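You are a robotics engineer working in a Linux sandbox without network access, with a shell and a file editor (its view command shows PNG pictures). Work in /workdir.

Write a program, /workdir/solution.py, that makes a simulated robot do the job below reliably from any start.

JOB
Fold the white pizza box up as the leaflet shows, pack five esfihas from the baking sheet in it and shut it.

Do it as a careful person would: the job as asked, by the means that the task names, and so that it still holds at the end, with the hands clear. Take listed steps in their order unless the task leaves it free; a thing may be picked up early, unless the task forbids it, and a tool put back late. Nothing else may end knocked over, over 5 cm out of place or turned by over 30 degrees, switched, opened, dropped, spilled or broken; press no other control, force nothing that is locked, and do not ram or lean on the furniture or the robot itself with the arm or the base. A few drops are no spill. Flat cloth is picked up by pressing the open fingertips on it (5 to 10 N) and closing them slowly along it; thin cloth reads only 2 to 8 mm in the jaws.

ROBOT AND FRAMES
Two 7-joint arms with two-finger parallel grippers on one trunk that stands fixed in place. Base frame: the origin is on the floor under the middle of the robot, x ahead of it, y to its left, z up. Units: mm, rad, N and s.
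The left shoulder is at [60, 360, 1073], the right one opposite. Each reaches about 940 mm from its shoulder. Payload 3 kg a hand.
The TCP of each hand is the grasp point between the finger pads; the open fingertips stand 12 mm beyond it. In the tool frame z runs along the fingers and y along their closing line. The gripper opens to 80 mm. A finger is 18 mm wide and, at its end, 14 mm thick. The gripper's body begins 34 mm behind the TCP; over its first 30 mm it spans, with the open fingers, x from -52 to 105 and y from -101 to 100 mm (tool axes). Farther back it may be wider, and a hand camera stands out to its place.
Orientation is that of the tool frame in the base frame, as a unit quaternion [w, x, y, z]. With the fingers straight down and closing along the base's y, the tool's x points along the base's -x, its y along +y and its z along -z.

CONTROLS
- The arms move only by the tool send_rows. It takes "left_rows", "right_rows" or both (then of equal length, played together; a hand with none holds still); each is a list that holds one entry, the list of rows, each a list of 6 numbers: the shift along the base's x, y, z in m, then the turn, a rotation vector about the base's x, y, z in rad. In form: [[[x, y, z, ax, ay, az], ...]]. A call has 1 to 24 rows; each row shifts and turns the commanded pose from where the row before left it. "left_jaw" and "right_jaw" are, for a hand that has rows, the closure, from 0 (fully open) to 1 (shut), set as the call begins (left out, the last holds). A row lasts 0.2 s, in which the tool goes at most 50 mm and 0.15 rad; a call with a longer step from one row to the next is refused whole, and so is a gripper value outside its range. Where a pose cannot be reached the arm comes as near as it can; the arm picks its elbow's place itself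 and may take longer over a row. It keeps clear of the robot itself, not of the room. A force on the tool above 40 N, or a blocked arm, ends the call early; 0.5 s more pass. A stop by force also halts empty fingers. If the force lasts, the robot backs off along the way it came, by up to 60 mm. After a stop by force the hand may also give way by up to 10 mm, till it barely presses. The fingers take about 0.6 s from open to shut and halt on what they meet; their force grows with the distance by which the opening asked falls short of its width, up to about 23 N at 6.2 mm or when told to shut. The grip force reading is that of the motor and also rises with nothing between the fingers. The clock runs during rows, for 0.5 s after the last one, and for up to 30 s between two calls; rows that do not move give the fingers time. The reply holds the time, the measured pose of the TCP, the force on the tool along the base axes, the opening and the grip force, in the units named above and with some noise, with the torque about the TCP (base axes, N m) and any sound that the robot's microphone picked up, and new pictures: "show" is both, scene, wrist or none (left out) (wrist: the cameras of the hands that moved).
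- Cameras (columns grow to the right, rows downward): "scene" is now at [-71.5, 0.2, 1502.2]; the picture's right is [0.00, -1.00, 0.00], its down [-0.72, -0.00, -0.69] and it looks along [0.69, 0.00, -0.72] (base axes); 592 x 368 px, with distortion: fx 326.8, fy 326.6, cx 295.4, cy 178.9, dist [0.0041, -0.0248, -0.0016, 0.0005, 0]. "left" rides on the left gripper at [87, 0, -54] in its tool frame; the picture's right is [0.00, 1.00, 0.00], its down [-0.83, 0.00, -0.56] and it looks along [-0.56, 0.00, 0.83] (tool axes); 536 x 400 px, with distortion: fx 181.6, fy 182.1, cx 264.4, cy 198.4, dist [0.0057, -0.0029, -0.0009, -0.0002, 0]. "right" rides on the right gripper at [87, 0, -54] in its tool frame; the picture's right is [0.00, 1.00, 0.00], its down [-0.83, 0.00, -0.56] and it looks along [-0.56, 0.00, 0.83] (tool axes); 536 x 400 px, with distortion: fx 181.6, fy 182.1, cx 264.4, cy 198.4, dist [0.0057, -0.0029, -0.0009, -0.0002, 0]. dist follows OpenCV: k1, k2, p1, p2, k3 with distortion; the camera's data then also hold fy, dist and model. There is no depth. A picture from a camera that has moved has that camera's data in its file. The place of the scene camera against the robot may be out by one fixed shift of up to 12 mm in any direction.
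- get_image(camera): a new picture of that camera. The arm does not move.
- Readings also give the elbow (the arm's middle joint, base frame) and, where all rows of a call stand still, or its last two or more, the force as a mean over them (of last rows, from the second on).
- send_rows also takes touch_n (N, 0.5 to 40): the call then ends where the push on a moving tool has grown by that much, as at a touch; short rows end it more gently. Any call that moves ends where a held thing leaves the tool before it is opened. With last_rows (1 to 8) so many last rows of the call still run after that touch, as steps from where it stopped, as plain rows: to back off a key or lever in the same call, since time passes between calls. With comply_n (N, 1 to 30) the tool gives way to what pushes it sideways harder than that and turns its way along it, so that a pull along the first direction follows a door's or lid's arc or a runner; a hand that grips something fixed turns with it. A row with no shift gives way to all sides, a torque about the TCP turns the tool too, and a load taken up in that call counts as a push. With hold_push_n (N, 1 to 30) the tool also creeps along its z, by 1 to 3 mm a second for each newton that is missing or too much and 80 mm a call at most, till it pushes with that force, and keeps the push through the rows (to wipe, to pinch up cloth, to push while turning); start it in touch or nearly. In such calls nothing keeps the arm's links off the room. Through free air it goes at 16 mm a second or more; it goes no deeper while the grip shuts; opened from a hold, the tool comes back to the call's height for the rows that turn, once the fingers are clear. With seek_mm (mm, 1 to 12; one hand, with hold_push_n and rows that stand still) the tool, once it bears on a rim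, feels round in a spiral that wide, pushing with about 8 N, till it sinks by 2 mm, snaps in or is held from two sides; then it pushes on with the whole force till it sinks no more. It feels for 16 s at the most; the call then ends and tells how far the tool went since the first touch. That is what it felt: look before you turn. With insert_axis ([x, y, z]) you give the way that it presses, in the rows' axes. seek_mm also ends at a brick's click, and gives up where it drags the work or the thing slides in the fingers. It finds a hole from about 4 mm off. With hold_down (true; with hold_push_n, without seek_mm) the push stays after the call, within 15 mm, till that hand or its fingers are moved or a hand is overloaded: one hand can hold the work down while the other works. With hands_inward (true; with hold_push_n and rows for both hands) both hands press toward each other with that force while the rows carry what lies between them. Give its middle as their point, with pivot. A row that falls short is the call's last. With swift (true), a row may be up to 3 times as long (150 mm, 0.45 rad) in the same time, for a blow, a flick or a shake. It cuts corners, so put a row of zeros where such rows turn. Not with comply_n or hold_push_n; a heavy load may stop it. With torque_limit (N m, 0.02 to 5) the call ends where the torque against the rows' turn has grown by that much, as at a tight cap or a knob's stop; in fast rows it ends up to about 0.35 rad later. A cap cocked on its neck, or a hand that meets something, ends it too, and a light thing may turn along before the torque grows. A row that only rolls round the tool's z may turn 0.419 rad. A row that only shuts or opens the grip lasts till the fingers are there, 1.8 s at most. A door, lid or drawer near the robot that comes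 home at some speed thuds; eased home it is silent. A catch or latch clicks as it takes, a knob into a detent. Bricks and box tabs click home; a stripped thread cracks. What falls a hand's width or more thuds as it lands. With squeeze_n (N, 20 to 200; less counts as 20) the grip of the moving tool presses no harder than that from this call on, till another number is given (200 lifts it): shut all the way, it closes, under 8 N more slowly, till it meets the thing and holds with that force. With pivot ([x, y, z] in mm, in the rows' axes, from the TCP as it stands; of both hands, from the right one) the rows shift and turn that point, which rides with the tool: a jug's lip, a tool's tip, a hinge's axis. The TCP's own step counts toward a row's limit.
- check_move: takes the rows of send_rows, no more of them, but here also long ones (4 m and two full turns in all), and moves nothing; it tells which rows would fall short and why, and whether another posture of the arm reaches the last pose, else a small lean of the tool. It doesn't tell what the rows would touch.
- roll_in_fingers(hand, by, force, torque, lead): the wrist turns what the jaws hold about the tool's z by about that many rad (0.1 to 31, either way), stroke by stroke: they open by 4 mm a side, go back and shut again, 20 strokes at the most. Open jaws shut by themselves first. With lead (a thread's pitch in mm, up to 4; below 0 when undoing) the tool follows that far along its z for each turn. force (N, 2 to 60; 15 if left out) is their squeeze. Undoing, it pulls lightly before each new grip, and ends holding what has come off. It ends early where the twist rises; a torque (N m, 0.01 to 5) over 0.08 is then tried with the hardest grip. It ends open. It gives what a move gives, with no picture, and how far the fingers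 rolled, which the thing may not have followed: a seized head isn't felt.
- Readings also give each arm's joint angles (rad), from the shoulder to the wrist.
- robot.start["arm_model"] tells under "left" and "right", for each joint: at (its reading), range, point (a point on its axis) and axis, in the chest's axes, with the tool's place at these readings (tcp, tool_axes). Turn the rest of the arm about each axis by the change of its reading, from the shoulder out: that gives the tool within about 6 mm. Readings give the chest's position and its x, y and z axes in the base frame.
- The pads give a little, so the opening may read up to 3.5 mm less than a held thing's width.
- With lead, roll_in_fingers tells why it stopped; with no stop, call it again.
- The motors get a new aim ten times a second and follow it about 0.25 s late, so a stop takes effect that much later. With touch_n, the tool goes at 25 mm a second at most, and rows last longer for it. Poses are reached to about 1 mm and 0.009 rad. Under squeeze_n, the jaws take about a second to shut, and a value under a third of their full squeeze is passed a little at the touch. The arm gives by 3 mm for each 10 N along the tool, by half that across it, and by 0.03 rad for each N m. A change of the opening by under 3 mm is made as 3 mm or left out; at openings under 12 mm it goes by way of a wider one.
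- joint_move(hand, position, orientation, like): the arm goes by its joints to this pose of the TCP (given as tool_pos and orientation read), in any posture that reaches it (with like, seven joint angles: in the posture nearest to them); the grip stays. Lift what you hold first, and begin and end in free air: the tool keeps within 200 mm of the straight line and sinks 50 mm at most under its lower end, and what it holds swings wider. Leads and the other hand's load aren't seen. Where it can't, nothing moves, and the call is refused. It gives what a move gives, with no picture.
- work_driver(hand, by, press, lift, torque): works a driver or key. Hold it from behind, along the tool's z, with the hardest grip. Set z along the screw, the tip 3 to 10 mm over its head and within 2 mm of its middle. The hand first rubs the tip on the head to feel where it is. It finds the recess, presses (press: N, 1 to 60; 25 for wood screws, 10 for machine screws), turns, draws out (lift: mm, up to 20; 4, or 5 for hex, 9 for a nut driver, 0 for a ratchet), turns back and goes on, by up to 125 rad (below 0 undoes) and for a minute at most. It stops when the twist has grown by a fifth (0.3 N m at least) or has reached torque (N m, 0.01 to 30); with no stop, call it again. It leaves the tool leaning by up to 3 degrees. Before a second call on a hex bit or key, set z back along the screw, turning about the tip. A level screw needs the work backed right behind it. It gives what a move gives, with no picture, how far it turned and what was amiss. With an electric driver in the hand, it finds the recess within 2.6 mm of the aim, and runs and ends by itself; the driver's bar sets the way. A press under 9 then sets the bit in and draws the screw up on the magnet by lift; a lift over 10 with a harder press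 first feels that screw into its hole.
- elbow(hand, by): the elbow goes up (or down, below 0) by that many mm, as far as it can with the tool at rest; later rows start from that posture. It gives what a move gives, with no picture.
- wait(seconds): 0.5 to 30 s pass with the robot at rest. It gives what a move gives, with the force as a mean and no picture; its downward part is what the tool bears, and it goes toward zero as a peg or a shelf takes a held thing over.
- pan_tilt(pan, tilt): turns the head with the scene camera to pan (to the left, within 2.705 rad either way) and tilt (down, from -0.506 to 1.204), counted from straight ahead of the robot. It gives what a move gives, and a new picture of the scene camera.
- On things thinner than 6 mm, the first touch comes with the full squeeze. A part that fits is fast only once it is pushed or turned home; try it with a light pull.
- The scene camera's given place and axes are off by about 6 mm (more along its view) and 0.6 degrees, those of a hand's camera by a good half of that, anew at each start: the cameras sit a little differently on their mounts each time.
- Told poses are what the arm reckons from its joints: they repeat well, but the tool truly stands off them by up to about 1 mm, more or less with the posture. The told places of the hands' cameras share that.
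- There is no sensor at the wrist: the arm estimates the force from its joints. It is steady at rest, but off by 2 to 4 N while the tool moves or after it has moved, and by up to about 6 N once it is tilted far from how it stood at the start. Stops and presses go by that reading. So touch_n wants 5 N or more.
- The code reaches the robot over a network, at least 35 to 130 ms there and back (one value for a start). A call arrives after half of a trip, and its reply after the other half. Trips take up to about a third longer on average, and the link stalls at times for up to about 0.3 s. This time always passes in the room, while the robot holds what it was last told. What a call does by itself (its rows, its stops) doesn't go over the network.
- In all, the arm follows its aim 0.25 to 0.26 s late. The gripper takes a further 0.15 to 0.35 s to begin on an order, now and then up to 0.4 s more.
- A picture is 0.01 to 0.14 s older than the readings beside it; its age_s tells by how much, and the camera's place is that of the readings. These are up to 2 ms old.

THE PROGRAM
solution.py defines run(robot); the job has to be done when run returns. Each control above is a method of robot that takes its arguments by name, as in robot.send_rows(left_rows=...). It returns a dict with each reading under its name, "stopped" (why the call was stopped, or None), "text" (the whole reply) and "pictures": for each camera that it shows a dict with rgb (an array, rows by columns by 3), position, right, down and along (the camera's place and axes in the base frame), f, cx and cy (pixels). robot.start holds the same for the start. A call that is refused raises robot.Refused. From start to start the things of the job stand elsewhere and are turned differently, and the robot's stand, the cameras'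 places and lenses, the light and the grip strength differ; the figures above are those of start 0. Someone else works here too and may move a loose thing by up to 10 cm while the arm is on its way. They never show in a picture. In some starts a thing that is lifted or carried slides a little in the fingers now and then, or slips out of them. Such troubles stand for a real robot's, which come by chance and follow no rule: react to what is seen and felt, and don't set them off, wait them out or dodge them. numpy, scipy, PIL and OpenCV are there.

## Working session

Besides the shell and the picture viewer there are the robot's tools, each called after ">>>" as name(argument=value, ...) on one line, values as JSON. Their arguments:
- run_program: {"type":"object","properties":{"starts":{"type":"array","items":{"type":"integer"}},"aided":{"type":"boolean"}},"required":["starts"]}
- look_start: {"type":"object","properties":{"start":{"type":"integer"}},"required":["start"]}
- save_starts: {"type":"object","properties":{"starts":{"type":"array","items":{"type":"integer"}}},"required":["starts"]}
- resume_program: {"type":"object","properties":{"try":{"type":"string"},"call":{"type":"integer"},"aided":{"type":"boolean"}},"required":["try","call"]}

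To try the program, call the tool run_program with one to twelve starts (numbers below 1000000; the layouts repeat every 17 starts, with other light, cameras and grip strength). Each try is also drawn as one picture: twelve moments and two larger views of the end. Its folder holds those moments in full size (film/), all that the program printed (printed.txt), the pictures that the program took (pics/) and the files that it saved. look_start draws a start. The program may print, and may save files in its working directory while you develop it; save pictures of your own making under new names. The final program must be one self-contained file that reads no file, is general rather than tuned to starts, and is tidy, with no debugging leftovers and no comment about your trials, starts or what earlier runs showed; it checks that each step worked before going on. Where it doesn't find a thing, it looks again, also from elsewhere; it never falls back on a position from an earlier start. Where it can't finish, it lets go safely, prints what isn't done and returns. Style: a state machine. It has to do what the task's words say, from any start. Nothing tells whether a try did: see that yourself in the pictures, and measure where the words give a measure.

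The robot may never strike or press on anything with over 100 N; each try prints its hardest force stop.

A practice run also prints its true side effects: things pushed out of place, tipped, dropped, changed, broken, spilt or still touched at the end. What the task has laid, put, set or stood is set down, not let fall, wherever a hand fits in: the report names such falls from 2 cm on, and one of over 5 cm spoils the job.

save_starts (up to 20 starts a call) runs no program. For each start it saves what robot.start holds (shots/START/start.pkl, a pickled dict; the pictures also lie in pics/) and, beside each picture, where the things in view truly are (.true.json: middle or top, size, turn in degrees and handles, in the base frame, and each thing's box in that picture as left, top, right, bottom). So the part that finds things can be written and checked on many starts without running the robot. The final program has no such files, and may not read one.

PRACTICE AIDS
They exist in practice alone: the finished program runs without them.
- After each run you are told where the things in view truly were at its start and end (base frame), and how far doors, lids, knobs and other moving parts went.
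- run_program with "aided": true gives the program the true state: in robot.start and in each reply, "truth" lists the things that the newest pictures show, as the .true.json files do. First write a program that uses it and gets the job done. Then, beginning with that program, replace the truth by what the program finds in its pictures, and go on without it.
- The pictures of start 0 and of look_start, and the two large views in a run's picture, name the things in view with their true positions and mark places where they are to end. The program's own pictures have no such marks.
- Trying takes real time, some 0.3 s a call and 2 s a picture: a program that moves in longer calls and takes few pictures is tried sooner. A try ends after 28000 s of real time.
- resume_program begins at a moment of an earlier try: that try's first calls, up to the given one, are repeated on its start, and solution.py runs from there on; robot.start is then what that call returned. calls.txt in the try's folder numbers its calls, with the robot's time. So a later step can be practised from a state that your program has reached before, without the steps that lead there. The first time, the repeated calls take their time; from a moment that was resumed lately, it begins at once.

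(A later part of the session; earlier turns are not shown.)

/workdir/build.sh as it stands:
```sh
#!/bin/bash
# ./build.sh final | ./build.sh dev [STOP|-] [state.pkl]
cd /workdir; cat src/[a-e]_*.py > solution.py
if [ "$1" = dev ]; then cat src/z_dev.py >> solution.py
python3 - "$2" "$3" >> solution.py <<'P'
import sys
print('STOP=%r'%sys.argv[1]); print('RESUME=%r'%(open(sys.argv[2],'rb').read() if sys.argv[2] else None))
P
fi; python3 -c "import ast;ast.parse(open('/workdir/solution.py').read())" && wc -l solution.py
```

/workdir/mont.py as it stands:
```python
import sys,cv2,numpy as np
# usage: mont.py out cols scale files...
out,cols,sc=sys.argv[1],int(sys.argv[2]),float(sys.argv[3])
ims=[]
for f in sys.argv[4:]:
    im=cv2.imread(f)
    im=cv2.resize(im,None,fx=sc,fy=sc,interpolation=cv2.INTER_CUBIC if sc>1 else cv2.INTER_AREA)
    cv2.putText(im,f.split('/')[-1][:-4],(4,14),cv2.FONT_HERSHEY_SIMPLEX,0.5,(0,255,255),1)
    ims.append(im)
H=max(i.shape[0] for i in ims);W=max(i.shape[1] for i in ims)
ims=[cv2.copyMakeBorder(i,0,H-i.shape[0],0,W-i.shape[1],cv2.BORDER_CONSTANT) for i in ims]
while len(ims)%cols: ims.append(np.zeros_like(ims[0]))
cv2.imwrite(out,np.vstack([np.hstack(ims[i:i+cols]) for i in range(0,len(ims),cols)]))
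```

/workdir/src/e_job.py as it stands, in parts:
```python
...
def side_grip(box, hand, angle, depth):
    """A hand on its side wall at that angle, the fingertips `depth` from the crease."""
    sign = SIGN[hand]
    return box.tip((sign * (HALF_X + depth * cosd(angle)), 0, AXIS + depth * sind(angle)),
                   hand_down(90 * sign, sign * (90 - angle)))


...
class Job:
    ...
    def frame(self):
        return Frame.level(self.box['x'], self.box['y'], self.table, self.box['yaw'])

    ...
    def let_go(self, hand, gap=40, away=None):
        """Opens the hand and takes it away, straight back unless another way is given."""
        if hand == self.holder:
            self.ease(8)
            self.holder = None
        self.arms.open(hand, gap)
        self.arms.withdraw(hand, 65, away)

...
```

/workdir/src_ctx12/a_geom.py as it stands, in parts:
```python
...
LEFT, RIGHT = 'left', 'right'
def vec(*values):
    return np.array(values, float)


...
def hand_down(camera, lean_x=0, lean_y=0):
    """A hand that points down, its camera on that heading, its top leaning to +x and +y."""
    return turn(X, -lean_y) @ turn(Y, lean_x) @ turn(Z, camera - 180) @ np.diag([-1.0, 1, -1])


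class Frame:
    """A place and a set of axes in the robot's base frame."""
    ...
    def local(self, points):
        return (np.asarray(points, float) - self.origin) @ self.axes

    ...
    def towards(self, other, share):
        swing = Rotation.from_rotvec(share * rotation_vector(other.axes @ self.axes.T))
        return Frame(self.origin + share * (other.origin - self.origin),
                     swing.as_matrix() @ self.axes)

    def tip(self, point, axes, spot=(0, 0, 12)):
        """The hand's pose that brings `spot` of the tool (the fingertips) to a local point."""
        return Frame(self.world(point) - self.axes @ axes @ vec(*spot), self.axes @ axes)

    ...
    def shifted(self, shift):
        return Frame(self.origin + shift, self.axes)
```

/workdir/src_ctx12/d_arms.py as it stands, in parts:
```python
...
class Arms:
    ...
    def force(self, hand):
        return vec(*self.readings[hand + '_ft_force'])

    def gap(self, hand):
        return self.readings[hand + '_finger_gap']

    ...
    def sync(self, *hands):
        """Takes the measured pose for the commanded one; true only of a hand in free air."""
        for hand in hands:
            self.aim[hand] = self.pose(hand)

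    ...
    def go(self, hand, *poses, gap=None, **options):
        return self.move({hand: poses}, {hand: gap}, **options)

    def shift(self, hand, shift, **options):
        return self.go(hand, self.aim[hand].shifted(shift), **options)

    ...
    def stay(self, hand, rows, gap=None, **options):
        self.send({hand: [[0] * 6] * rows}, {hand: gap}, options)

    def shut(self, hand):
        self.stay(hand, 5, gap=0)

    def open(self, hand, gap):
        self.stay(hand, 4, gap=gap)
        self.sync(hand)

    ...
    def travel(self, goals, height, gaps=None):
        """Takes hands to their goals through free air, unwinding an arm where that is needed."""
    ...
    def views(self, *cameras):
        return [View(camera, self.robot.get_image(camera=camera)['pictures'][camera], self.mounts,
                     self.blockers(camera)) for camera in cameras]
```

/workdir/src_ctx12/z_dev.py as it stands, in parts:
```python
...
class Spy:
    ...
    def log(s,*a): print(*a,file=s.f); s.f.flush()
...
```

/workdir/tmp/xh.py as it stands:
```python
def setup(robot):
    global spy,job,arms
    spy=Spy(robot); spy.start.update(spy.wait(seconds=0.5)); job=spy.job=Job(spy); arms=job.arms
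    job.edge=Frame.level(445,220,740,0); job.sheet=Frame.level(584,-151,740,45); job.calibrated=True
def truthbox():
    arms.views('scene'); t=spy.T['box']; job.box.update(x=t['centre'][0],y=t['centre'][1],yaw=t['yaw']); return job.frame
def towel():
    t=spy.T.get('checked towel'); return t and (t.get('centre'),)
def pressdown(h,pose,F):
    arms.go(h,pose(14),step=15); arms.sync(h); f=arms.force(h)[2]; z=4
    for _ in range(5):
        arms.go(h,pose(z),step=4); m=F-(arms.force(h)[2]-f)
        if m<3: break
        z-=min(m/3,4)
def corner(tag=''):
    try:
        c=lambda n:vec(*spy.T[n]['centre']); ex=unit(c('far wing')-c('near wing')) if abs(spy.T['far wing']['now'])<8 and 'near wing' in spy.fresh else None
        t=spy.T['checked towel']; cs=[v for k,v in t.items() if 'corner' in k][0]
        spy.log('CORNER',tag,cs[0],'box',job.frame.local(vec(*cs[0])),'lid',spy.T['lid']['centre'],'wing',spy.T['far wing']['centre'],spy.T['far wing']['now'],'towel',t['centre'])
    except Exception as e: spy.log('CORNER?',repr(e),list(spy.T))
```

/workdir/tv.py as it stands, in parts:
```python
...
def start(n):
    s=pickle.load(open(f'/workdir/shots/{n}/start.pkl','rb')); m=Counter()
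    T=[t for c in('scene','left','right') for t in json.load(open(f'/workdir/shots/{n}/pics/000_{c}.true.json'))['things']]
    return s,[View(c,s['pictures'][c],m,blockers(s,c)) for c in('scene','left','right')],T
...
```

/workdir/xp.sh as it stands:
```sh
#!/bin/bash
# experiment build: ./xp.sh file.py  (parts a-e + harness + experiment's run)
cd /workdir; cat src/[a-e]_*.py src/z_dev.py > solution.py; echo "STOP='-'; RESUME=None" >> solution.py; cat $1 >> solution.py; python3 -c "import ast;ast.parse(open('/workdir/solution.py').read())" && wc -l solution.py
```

```bash
cd /workdir; cat runs/087_start1021/log.txt | cut -c1-170 | tail -62; python3 mont.py tmp/a.png 3 1.0 $(ls runs/087_start1021/pics/*.png | tail -5)  runs/087_start1021/film/11*
```

```text
  13  R[-146   -2  150] F[-1  0  0] g39.6/0 |   
  14 UNWIND right [ 1.4  1.  -0.5  1.2  0.6  0.5 -0.1] 
  15  R[ 30 190  40] F[-1 -1 -1] g0.0/29 |   
  16  R[ 55 190  20] F[-1 -1  1] g0.0/29 |   
  17  R[ 66 190  15] F[ 0 -1 -2] g0.0/29 | LID=-0 FBE=-2 box 588 216 744 y39 t1  
  18  R[ 66 191  15] F[ 0 -2 -1] g0.0/29 |   
  19  R[ 66 190  14] F[-1 -1 -1] g0.0/29 |   
  20  R[ 65 190  13] F[-1 -1 -2] g0.0/30 |   
  21  R[ 65 191  12] F[ 0 -1 -1] g0.0/30 |   
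  22  R[ 65 191  11] F[ 2 -1  0] g0.0/30 | box 586 216 744 y39 t1  
CORNER  [771.0, 434.0, 741.0] box [286.5  67.8   1. ] lid [435.0, 402.0, 743.0] wing [517.0, 472.0, 745.0] -2.0 towel [667.0, 402.0, 756.0]
  24  L[124 190  23] F[ 1  1 -6] g3.0/38 |   
CORNER 1 [771.0, 434.0, 741.0] box [286.5  67.8   1. ] lid [436.0, 402.0, 744.0] wing [518.0, 472.0, 748.0] -1.5 towel [667.0, 402.0, 757.0]
  25  L[124 191  29] F[ 0 -1 -6] g3.0/38 | box 587 217 746 y39 t3  
CORNER 2 [771.0, 434.0, 741.0] box [286.5  67.8   1. ] lid [436.0, 403.0, 746.0] wing [518.0, 473.0, 750.0] -1.0 towel [667.0, 402.0, 758.0]
  26  L[124 190  35] F[-2  0 -9] g3.0/38 |   
CORNER 3 [771.0, 434.0, 741.0] box [286.5  67.8   1. ] lid [437.0, 403.0, 748.0] wing [519.0, 473.0, 754.0] -1.0 towel [667.0, 402.0, 759.0]
  27  L[124 190  40] F[-2  0 -9] g3.0/38 | box 587 217 748 y39 t4  
CORNER 4 [771.0, 434.0, 741.0] box [286.5  67.8   1. ] lid [437.0, 404.0, 750.0] wing [520.0, 473.0, 756.0] -1.0 towel [668.0, 402.0, 761.0]
  28  L[124 191  47] F[ -1  -1 -11] g3.0/38 |   
CORNER 5 [771.0, 434.0, 741.0] box [286.5  67.8   1. ] lid [438.0, 405.0, 751.0] wing [520.0, 474.0, 759.0] -1.0 towel [667.0, 403.0, 762.0]
  29  L[124 190  53] F[ -2   1 -14] g3.0/38 | LID=1 box 587 218 750 y38 t5  
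CORNER 6 [771.0, 435.0, 741.0] box [287.1  68.6   1. ] lid [438.0, 406.0, 753.0] wing [521.0, 475.0, 763.0] -0.6 towel [667.0, 403.0, 764.0]
  30  L[124 190  59] F[  0   0 -17] g3.0/38 | FWg=0 box 587 219 752 y38 t6  
CORNER 7 [771.0, 435.0, 741.0] box [287.1  68.6   1. ] lid [439.0, 406.0, 755.0] wing [521.0, 475.0, 766.0] 0.2 towel [666.0, 403.0, 766.0]
  31  L[124 191  65] F[  0   1 -17] g3.0/37 | LID=3 NW=2  
CORNER 8 [769.0, 437.0, 741.0] box [286.9  71.4   1. ] lid [439.0, 407.0, 757.0] wing [522.0, 475.0, 770.0] 0.9 towel [665.0, 404.0, 768.0]
  32  L[125 189  73] F[  0  -3 -11] g3.0/38 | BW=-2 LID=-3 FWg=9  
CORNER 9 [767.0, 440.0, 741.0] box [287.2  75.    1. ] lid [436.0, 405.0, 745.0] wing [517.0, 476.0, 758.0] 9.4 towel [663.0, 405.0, 769.0]
  33  L[125 190  78] F[  1  -4 -14] g3.0/38 | box 588 222 754 y40 t7  
CORNER 10 [764.0, 443.0, 741.0] box [286.7  79.2   1. ] lid [436.0, 406.0, 746.0] wing [516.0, 476.0, 761.0] 9.4 towel [661.0, 407.0, 770.0]
  34  L[125 190  83] F[  1  -3 -18] g3.0/38 | box 588 222 756 y40 t8  
CORNER 11 [763.0, 445.0, 741.0] box [287.2  81.4   1. ] lid [436.0, 407.0, 747.0] wing [516.0, 477.0, 764.0] 10.1 towel [660.0, 407.0, 772.0]
  35  L[124 189  89] F[  0  -5 -17] g3.0/38 | box 589 224 758 y40 t8  
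CORNER 12 [760.0, 449.0, 741.0] box [287.4  86.4   1. ] lid [436.0, 407.0, 747.0] wing [515.0, 478.0, 764.0] 10.1 towel [659.0, 408.0, 774.0]
  36  L[124 189  95] F[  1  -5 -20] g3.0/38 | LID=-5 FWg=11 box 589 225 762 y40 t9  
CORNER 13 [756.0, 452.0, 741.0] box [286.2  91.2   1. ] lid [436.0, 408.0, 747.0] wing [515.0, 479.0, 767.0] 11.3 towel [656.0, 410.0, 774.0]
  37  L[124 189 100] F[  0  -5 -22] g3.0/38 | box 590 226 766 y41 t10  
CORNER 14 [752.0, 454.0, 741.0] box [284.3  95.3   1. ] lid [436.0, 409.0, 748.0] wing [514.0, 480.0, 769.0] 12.1 towel [654.0, 411.0, 775.0]
  38  L[124 189 100] F[  1  -5 -21] g3.0/37 |   
  39  L[125 189 111] F[  0  -5 -14] g2.5/38 | FWg=6 box 590 223 754 y40 t6  
CORNER 15 [744.0, 459.0, 741.0] box [281.3 104.2   1. ] lid [436.0, 405.0, 745.0] wing [515.0, 477.0, 758.0] 6.0 towel [650.0, 413.0, 776.0]
  40  L[124 189 115] F[  0  -4 -15] g2.5/38 | box 591 225 756 y41 t7  
CORNER 16 [741.0, 461.0, 741.0] box [280.2 107.7   1. ] lid [436.0, 406.0, 746.0] wing [515.0, 478.0, 760.0] 6.0 towel [648.0, 415.0, 778.0]
  41  L[123 189 120] F[  0  -5 -18] g2.5/38 | box 592 226 759 y41 t8  
CORNER 17 [737.0, 464.0, 741.0] box [279.  112.5   1. ] lid [436.0, 407.0, 747.0] wing [514.0, 479.0, 763.0] 6.7 towel [646.0, 416.0, 781.0]
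  42  L[124 189 125] F[  0  -6 -20] g2.5/38 | FWg=8 box 593 228 764 y42 t9  
CORNER 18 [732.0, 468.0, 741.0] box [277.6 118.8   1. ] lid [436.0, 407.0, 747.0] wing [513.0, 480.0, 766.0] 7.6 towel [644.0, 418.0, 784.0]
  43  L[123 189 130] F[  0  -6 -22] g2.5/38 | box 594 229 768 y42 t10  
CORNER 19 [735.0, 448.0, 760.0] box [267.4 101.3  20. ] lid [437.0, 408.0, 748.0] wing [513.0, 481.0, 769.0] 8.7 towel [643.0, 420.0, 786.0]
  44  L[123 189 130] F[  1  -6 -22] g2.5/38 |   
  45  L[123 189 136] F[ -1  -4 -23] g2.3/38 | FWg=10 box 594 230 771 y42 t11  
CORNER 20 [731.0, 451.0, 759.0] box [266.1 106.2  19. ] lid [437.0, 408.0, 749.0] wing [512.0, 482.0, 770.0] 9.6 towel [641.0, 421.0, 789.0]
  46  L[123 189 135] F[ -1  -5 -24] g2.3/38 |   
  47  L[122 189 140] F[  0  -3 -27] g2.3/38 | box 595 231 775 y43 t12  
CORNER 21 [728.0, 453.0, 758.0] box [265.1 109.6  18. ] lid [437.0, 409.0, 749.0] wing [512.0, 483.0, 773.0] 9.8 towel [639.0, 422.0, 792.0]
  48  L[123 189 140] F[  0  -3 -26] g2.3/38 |   
  49  L[123 189 140] F[  0  -3 -26] g2.3/38 |   
CORNER  [728.0, 453.0, 758.0] box [265.1 109.6  18. ] lid [437.0, 409.0, 749.0] wing [512.0, 483.0, 772.0] 9.8 towel [639.0, 422.0, 791.0]
  50  L[122 189 140] F[ -1  -3 -26] g2.3/38 | FWg=7  
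CORNER  [728.0, 453.0, 758.0] box [265.1 109.6  18. ] lid [437.0, 409.0, 749.0] wing [512.0, 483.0, 771.0] 6.8 towel [639.0, 422.0, 791.0]
CORNER  [728.0, 453.0, 758.0] box [265.1 109.6  18. ] lid [437.0, 409.0, 749.0] wing [512.0, 483.0, 771.0] 6.7 towel [639.0, 422.0, 791.0]
```

View /workdir/tmp/a.png

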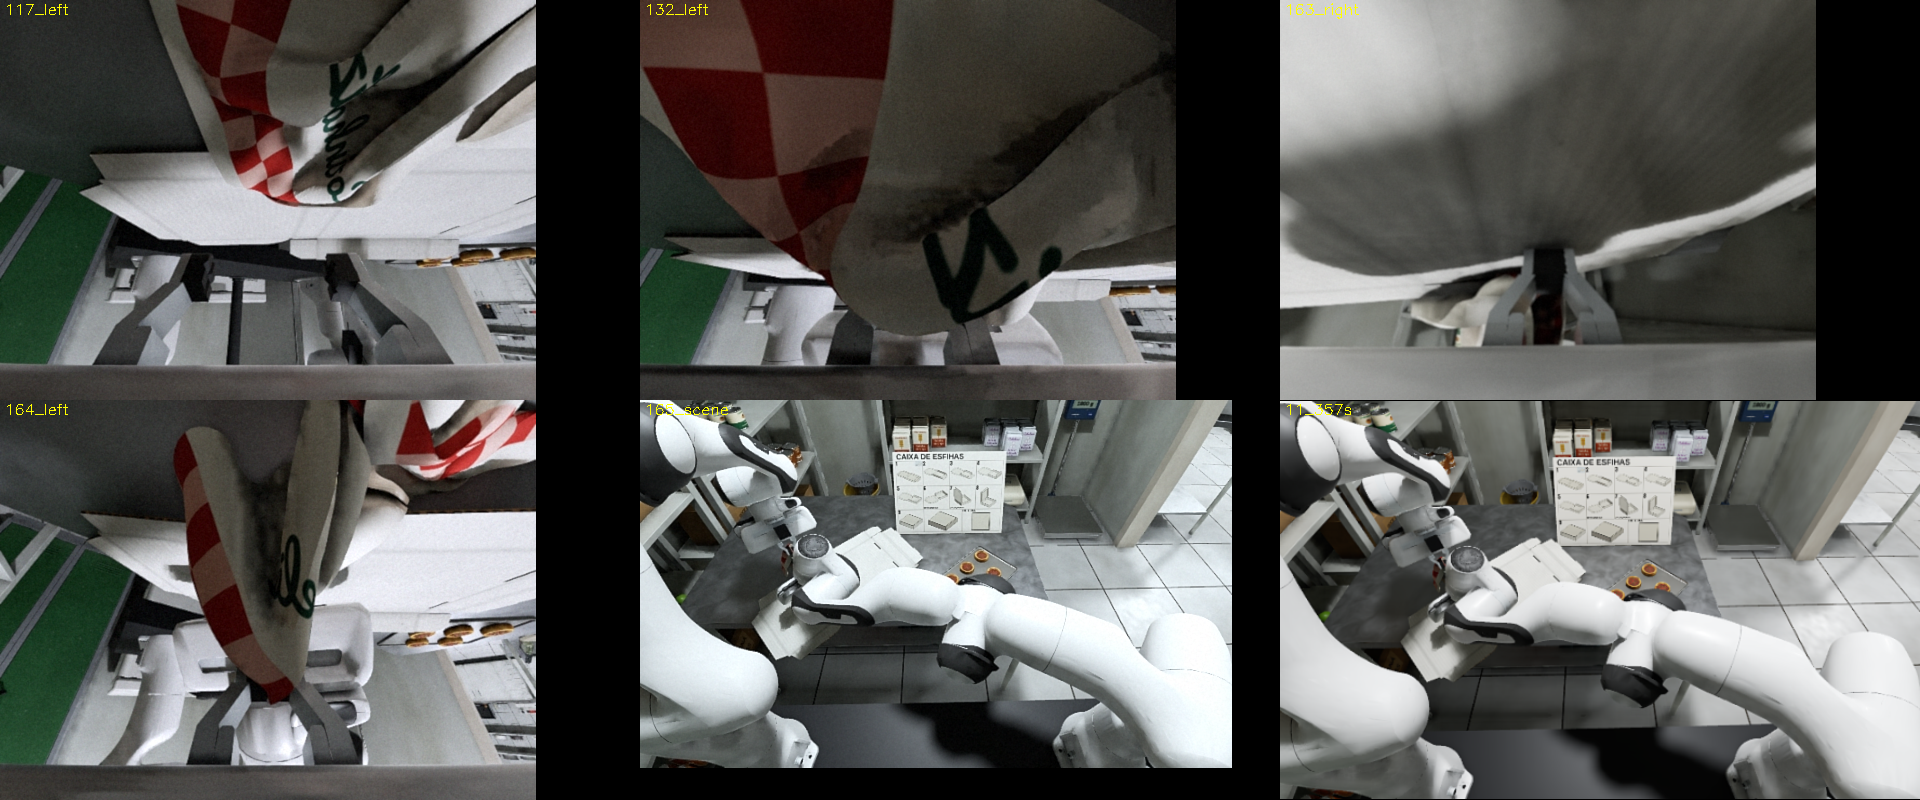

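```bash
cd /workdir; python3 - <<'EOF'
s=open('tmp/xh.py').read()
s=s.replace("spy.log('CORNER',tag,cs[0],'box',job.frame.local(vec(*cs[0])),'lid',spy.T['lid']['centre'],'wing',spy.T['far wing']['centre'],spy.T['far wing']['now'],'towel',t['centre'])","spy.log('CORNER',tag,min(cs,key=lambda p:np.linalg.norm(vec(*p)-c('lid'))),spy.T['lid']['centre'],spy.T['far wing']['centre'],spy.T['far wing']['now'])")
open('tmp/xh.py','w').write(s)
EOF
cat tmp/xh.py > tmp/x7.py; cat >> tmp/x7.py <<'EOF'
def run(robot):
    setup(robot); job.holder=RIGHT; start=truthbox()
    try:
        goal=Frame.level(592,200,740,40)
        arms.go(RIGHT,*[side_grip(start.towards(goal,s).shifted(z*Z),RIGHT,a,17) for s,z,a in((0,2,60),(.5,2,70),(1,2,70),(1,.5,55))],step=15,twist=5)
        job.let_go(RIGHT); arms.shift(RIGHT,40*Z); box=truthbox(); print(box.origin,box.yaw)
        at=lambda x,y,z:box.tip((x,y,z),hand_down(0,26))
        f=lambda z,x=77:box.tip((x,200,z),hand_down(195,-29,-8))
        arms.travel({LEFT:at(118,190,80)},860,{LEFT:60}); arms.go(LEFT,at(116,190,10),step=15); arms.shut(LEFT); print('gap',arms.gap(LEFT))
        arms.go(LEFT,at(128,190,22),step=6); box=truthbox(); print(box.origin,box.yaw); arms.go(LEFT,at(132,196,24),step=6)
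        arms.travel({RIGHT:f(40,30)},850,{RIGHT:0}); arms.go(RIGHT,f(22,60),f(12,70),f(8),step=8); corner()
        arms.sync(LEFT); F0=arms.force(LEFT)+3*Z; z=24
        def step(x,y,z):
            with suppress(Shortfall): arms.go(LEFT,at(x,y,z),step=6)
            F=np.linalg.norm(arms.force(LEFT)-F0); G=np.linalg.norm(arms.force(RIGHT)); print('%.0f/%.0f'%(F,G),end=' '); corner(); return F,G
        for level in (17,24,29,33):
            print('\nlevel',level,end=': '); F=G=0
            while F<level and G<35 and z<230:
                z+=10 if F<level-5 and G<28 else 4; F,G=step(122,196,z)
            print('z',z,'rock',end=' ')
            if z>=230: break
            if level<33:
                for x,y in((122,231),(122,161),(150,196),(122,231),(122,161),(122,196)): step(x,y,z-6)
        arms.stay(LEFT,20); print('> %.0f g%.1f'%(np.linalg.norm(arms.force(LEFT)-F0),arms.gap(LEFT)),end=' ')
        arms.views(LEFT,'scene')
    except Setback as e: print(e); arms.views(LEFT,'scene')
    corner()
EOF
./xp.sh tmp/x7.py
```

```text
2047 solution.py
```

>>> resume_program(try="083_start1021", call=81, aided=true)

```text
start 1021: the program ran to its end; ended at 308 s after 19 calls; force stops 0; side effects: check towel was pushed out of place; check towel is still touched; picture: runs/088_start1021/film.png
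truly, at the start (base frame, mm): white pizza box middle [642.0, 257.0, 745.0], turned -32.0 degrees; esfiha middle [672.0, -180.0, 753.0], turned 145.0 degrees; white pizza box inside top [643.0, 259.0, 746.0], turned -32.0 degrees; esfiha middle [556.0, -63.0, 753.0], turned -135.0 degrees; esfiha middle [614.0, -122.0, 753.0], turned 5.0 degrees; esfiha middle [524.0, -150.0, 753.0], turned -65.0 degrees; esfiha middle [584.0, -211.0, 753.0], turned 75.0 degrees; white pizza box front wall middle [578.0, 153.0, 745.0], turned to -0.0 degrees (shut 90.0, open 0.0); baking sheet middle [584.0, -151.0, 745.0], turned -135.0 degrees; white pizza box wall top middle [566.0, 133.0, 745.0], turned to -0.0 degrees (shut 90.0, open 0.0); white pizza box inner wall middle [553.0, 113.0, 745.0], turned to -0.0 degrees (shut 90.0, open 0.0); white pizza box right front ear middle [677.0, 91.0, 748.0], turned to -0.0 degrees (shut 90.0, open 0.0); white pizza box right side middle [742.0, 196.0, 748.0], turned to -0.0 degrees (shut 90.0, open 0.0); white pizza box left front ear middle [478.0, 213.0, 742.0], turned to 0.2 degrees (shut 90.0, open 0.0); white pizza box left side middle [543.0, 319.0, 742.0], turned to 0.1 degrees (shut 90.0, open 0.0); white pizza box back wall middle [707.0, 362.0, 745.0], turned to 0.0 degrees (shut 90.0, open 0.0)
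truly, at the end (base frame, mm): white pizza box middle [586.0, 224.0, 747.0], turned 35.0 degrees; esfiha middle [672.0, -181.0, 753.0], turned 144.0 degrees; white pizza box inside top [585.0, 225.0, 749.0], turned 35.0 degrees; esfiha middle [557.0, -64.0, 753.0], turned -136.0 degrees; esfiha middle [615.0, -123.0, 753.0], turned 4.0 degrees; esfiha middle [585.0, -212.0, 753.0], turned 74.0 degrees; white pizza box right lid wing middle [537.0, 484.0, 758.0], turned to -2.4 degrees (shut 90.0, open 0.0); white pizza box lid middle [450.0, 420.0, 756.0], turned to 0.5 degrees (shut 90.0, open 0.0); white pizza box right back ear middle [613.0, 390.0, 753.0], turned to -1.2 degrees (shut 90.0, open 0.0); white pizza box back wall middle [517.0, 324.0, 751.0], turned to 0.8 degrees (shut 90.0, open 0.0); checked towel middle [677.0, 412.0, 758.0], its own corners [[549.0, 438.0, 753.0], [632.0, 556.0, 741.0], [714.0, 510.0, 742.0], [753.0, 287.0, 763.0]], 30% lying open; white pizza box left lid wing middle [360.0, 361.0, 753.0], turned to 0.0 degrees (shut 90.0, open 0.0); white pizza box lid flap middle [385.0, 512.0, 762.0], turned to 1.4 degrees (shut 90.0, open 0.0); white pizza box right side middle [683.0, 291.0, 751.0], turned to 1.0 degrees (shut 90.0, open 0.0); white pizza box front wall middle [656.0, 123.0, 744.0], turned to 0.6 degrees (shut 90.0, open 0.0); white pizza box right front ear middle [753.0, 189.0, 748.0], turned to 1.0 degrees (shut 90.0, open 0.0)
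truly, parts that move: white pizza box front wall turns from 90 (shut) to 0 (open) degrees: -0 at the start, -0 to 0.7 on the way, 0.6 at the end; white pizza box wall top turns from 90 (shut) to 0 (open) degrees: -0 at the start, -0 to 0.4 on the way, 0.4 at the end; white pizza box inner wall turns from 90 (shut) to 0 (open) degrees: -0 at the start, -0 to 0.1 on the way, 0.1 at the end; white pizza box right front ear turns from 90 (shut) to 0 (open) degrees: -0 at the start, -0 to 1 on the way, 1 at the end; white pizza box right side turns from 90 (shut) to 0 (open) degrees: -0 at the start, -0 to 1.1 on the way, 1 at the end; white pizza box left front ear turns from 90 (shut) to 0 (open) degrees: 0.2 at the start, 0.2 to 1.1 on the way, 1.1 at the end; white pizza box left side turns from 90 (shut) to 0 (open) degrees: 0.1 at the start, 0.1 to 55.1 on the way, 52.3 at the end; white pizza box back wall turns from 90 (shut) to 0 (open) degrees: 0 at the start, 0 to 1.2 on the way, 0.8 at the end
[592. 202. 740.] 40.0
gap 3.9
[588. 209. 740.] 37.0
the right hand fell short of its aim
```

```bash
cd /workdir && ./build.sh final && cmp solution.py tmp/final_v3.py && wc -l solution.py && head -40 solution.py && free -m
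```

```text
1893 solution.py
1893 solution.py
"""Fold the pizza box as the leaflet shows, pack the esfihas in it and shut it.

Lengths are in mm, angles in degrees, forces in N. The box's frame lies under the middle of its
base, with y towards the lid and x towards the side that is far from the robot.
"""
from collections import Counter, namedtuple
from contextlib import suppress

import cv2
import numpy as np
from scipy.spatial.transform import Rotation

# ---------------------------------------------------------------------------------------------
# Geometry

X, Y, Z = np.eye(3)
LEFT, RIGHT = 'left', 'right'


def vec(*values):
    return np.array(values, float)


def sind(angle):
    return np.sin(np.radians(angle))


def cosd(angle):
    return np.cos(np.radians(angle))


def wrapped(angle):
    return (angle + 180) % 360 - 180


def turn(axis, angle):
    cross = np.array([[0, -axis[2], axis[1]], [axis[2], 0, -axis[0]], [-axis[1], axis[0], 0]])
    return np.eye(3) + sind(angle) * cross + (1 - cosd(angle)) * cross @ cross


               total        used        free      shared  buff/cache   available
Mem:            3984         350        3658          13         199        3634
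Swap:              0           0           0
```

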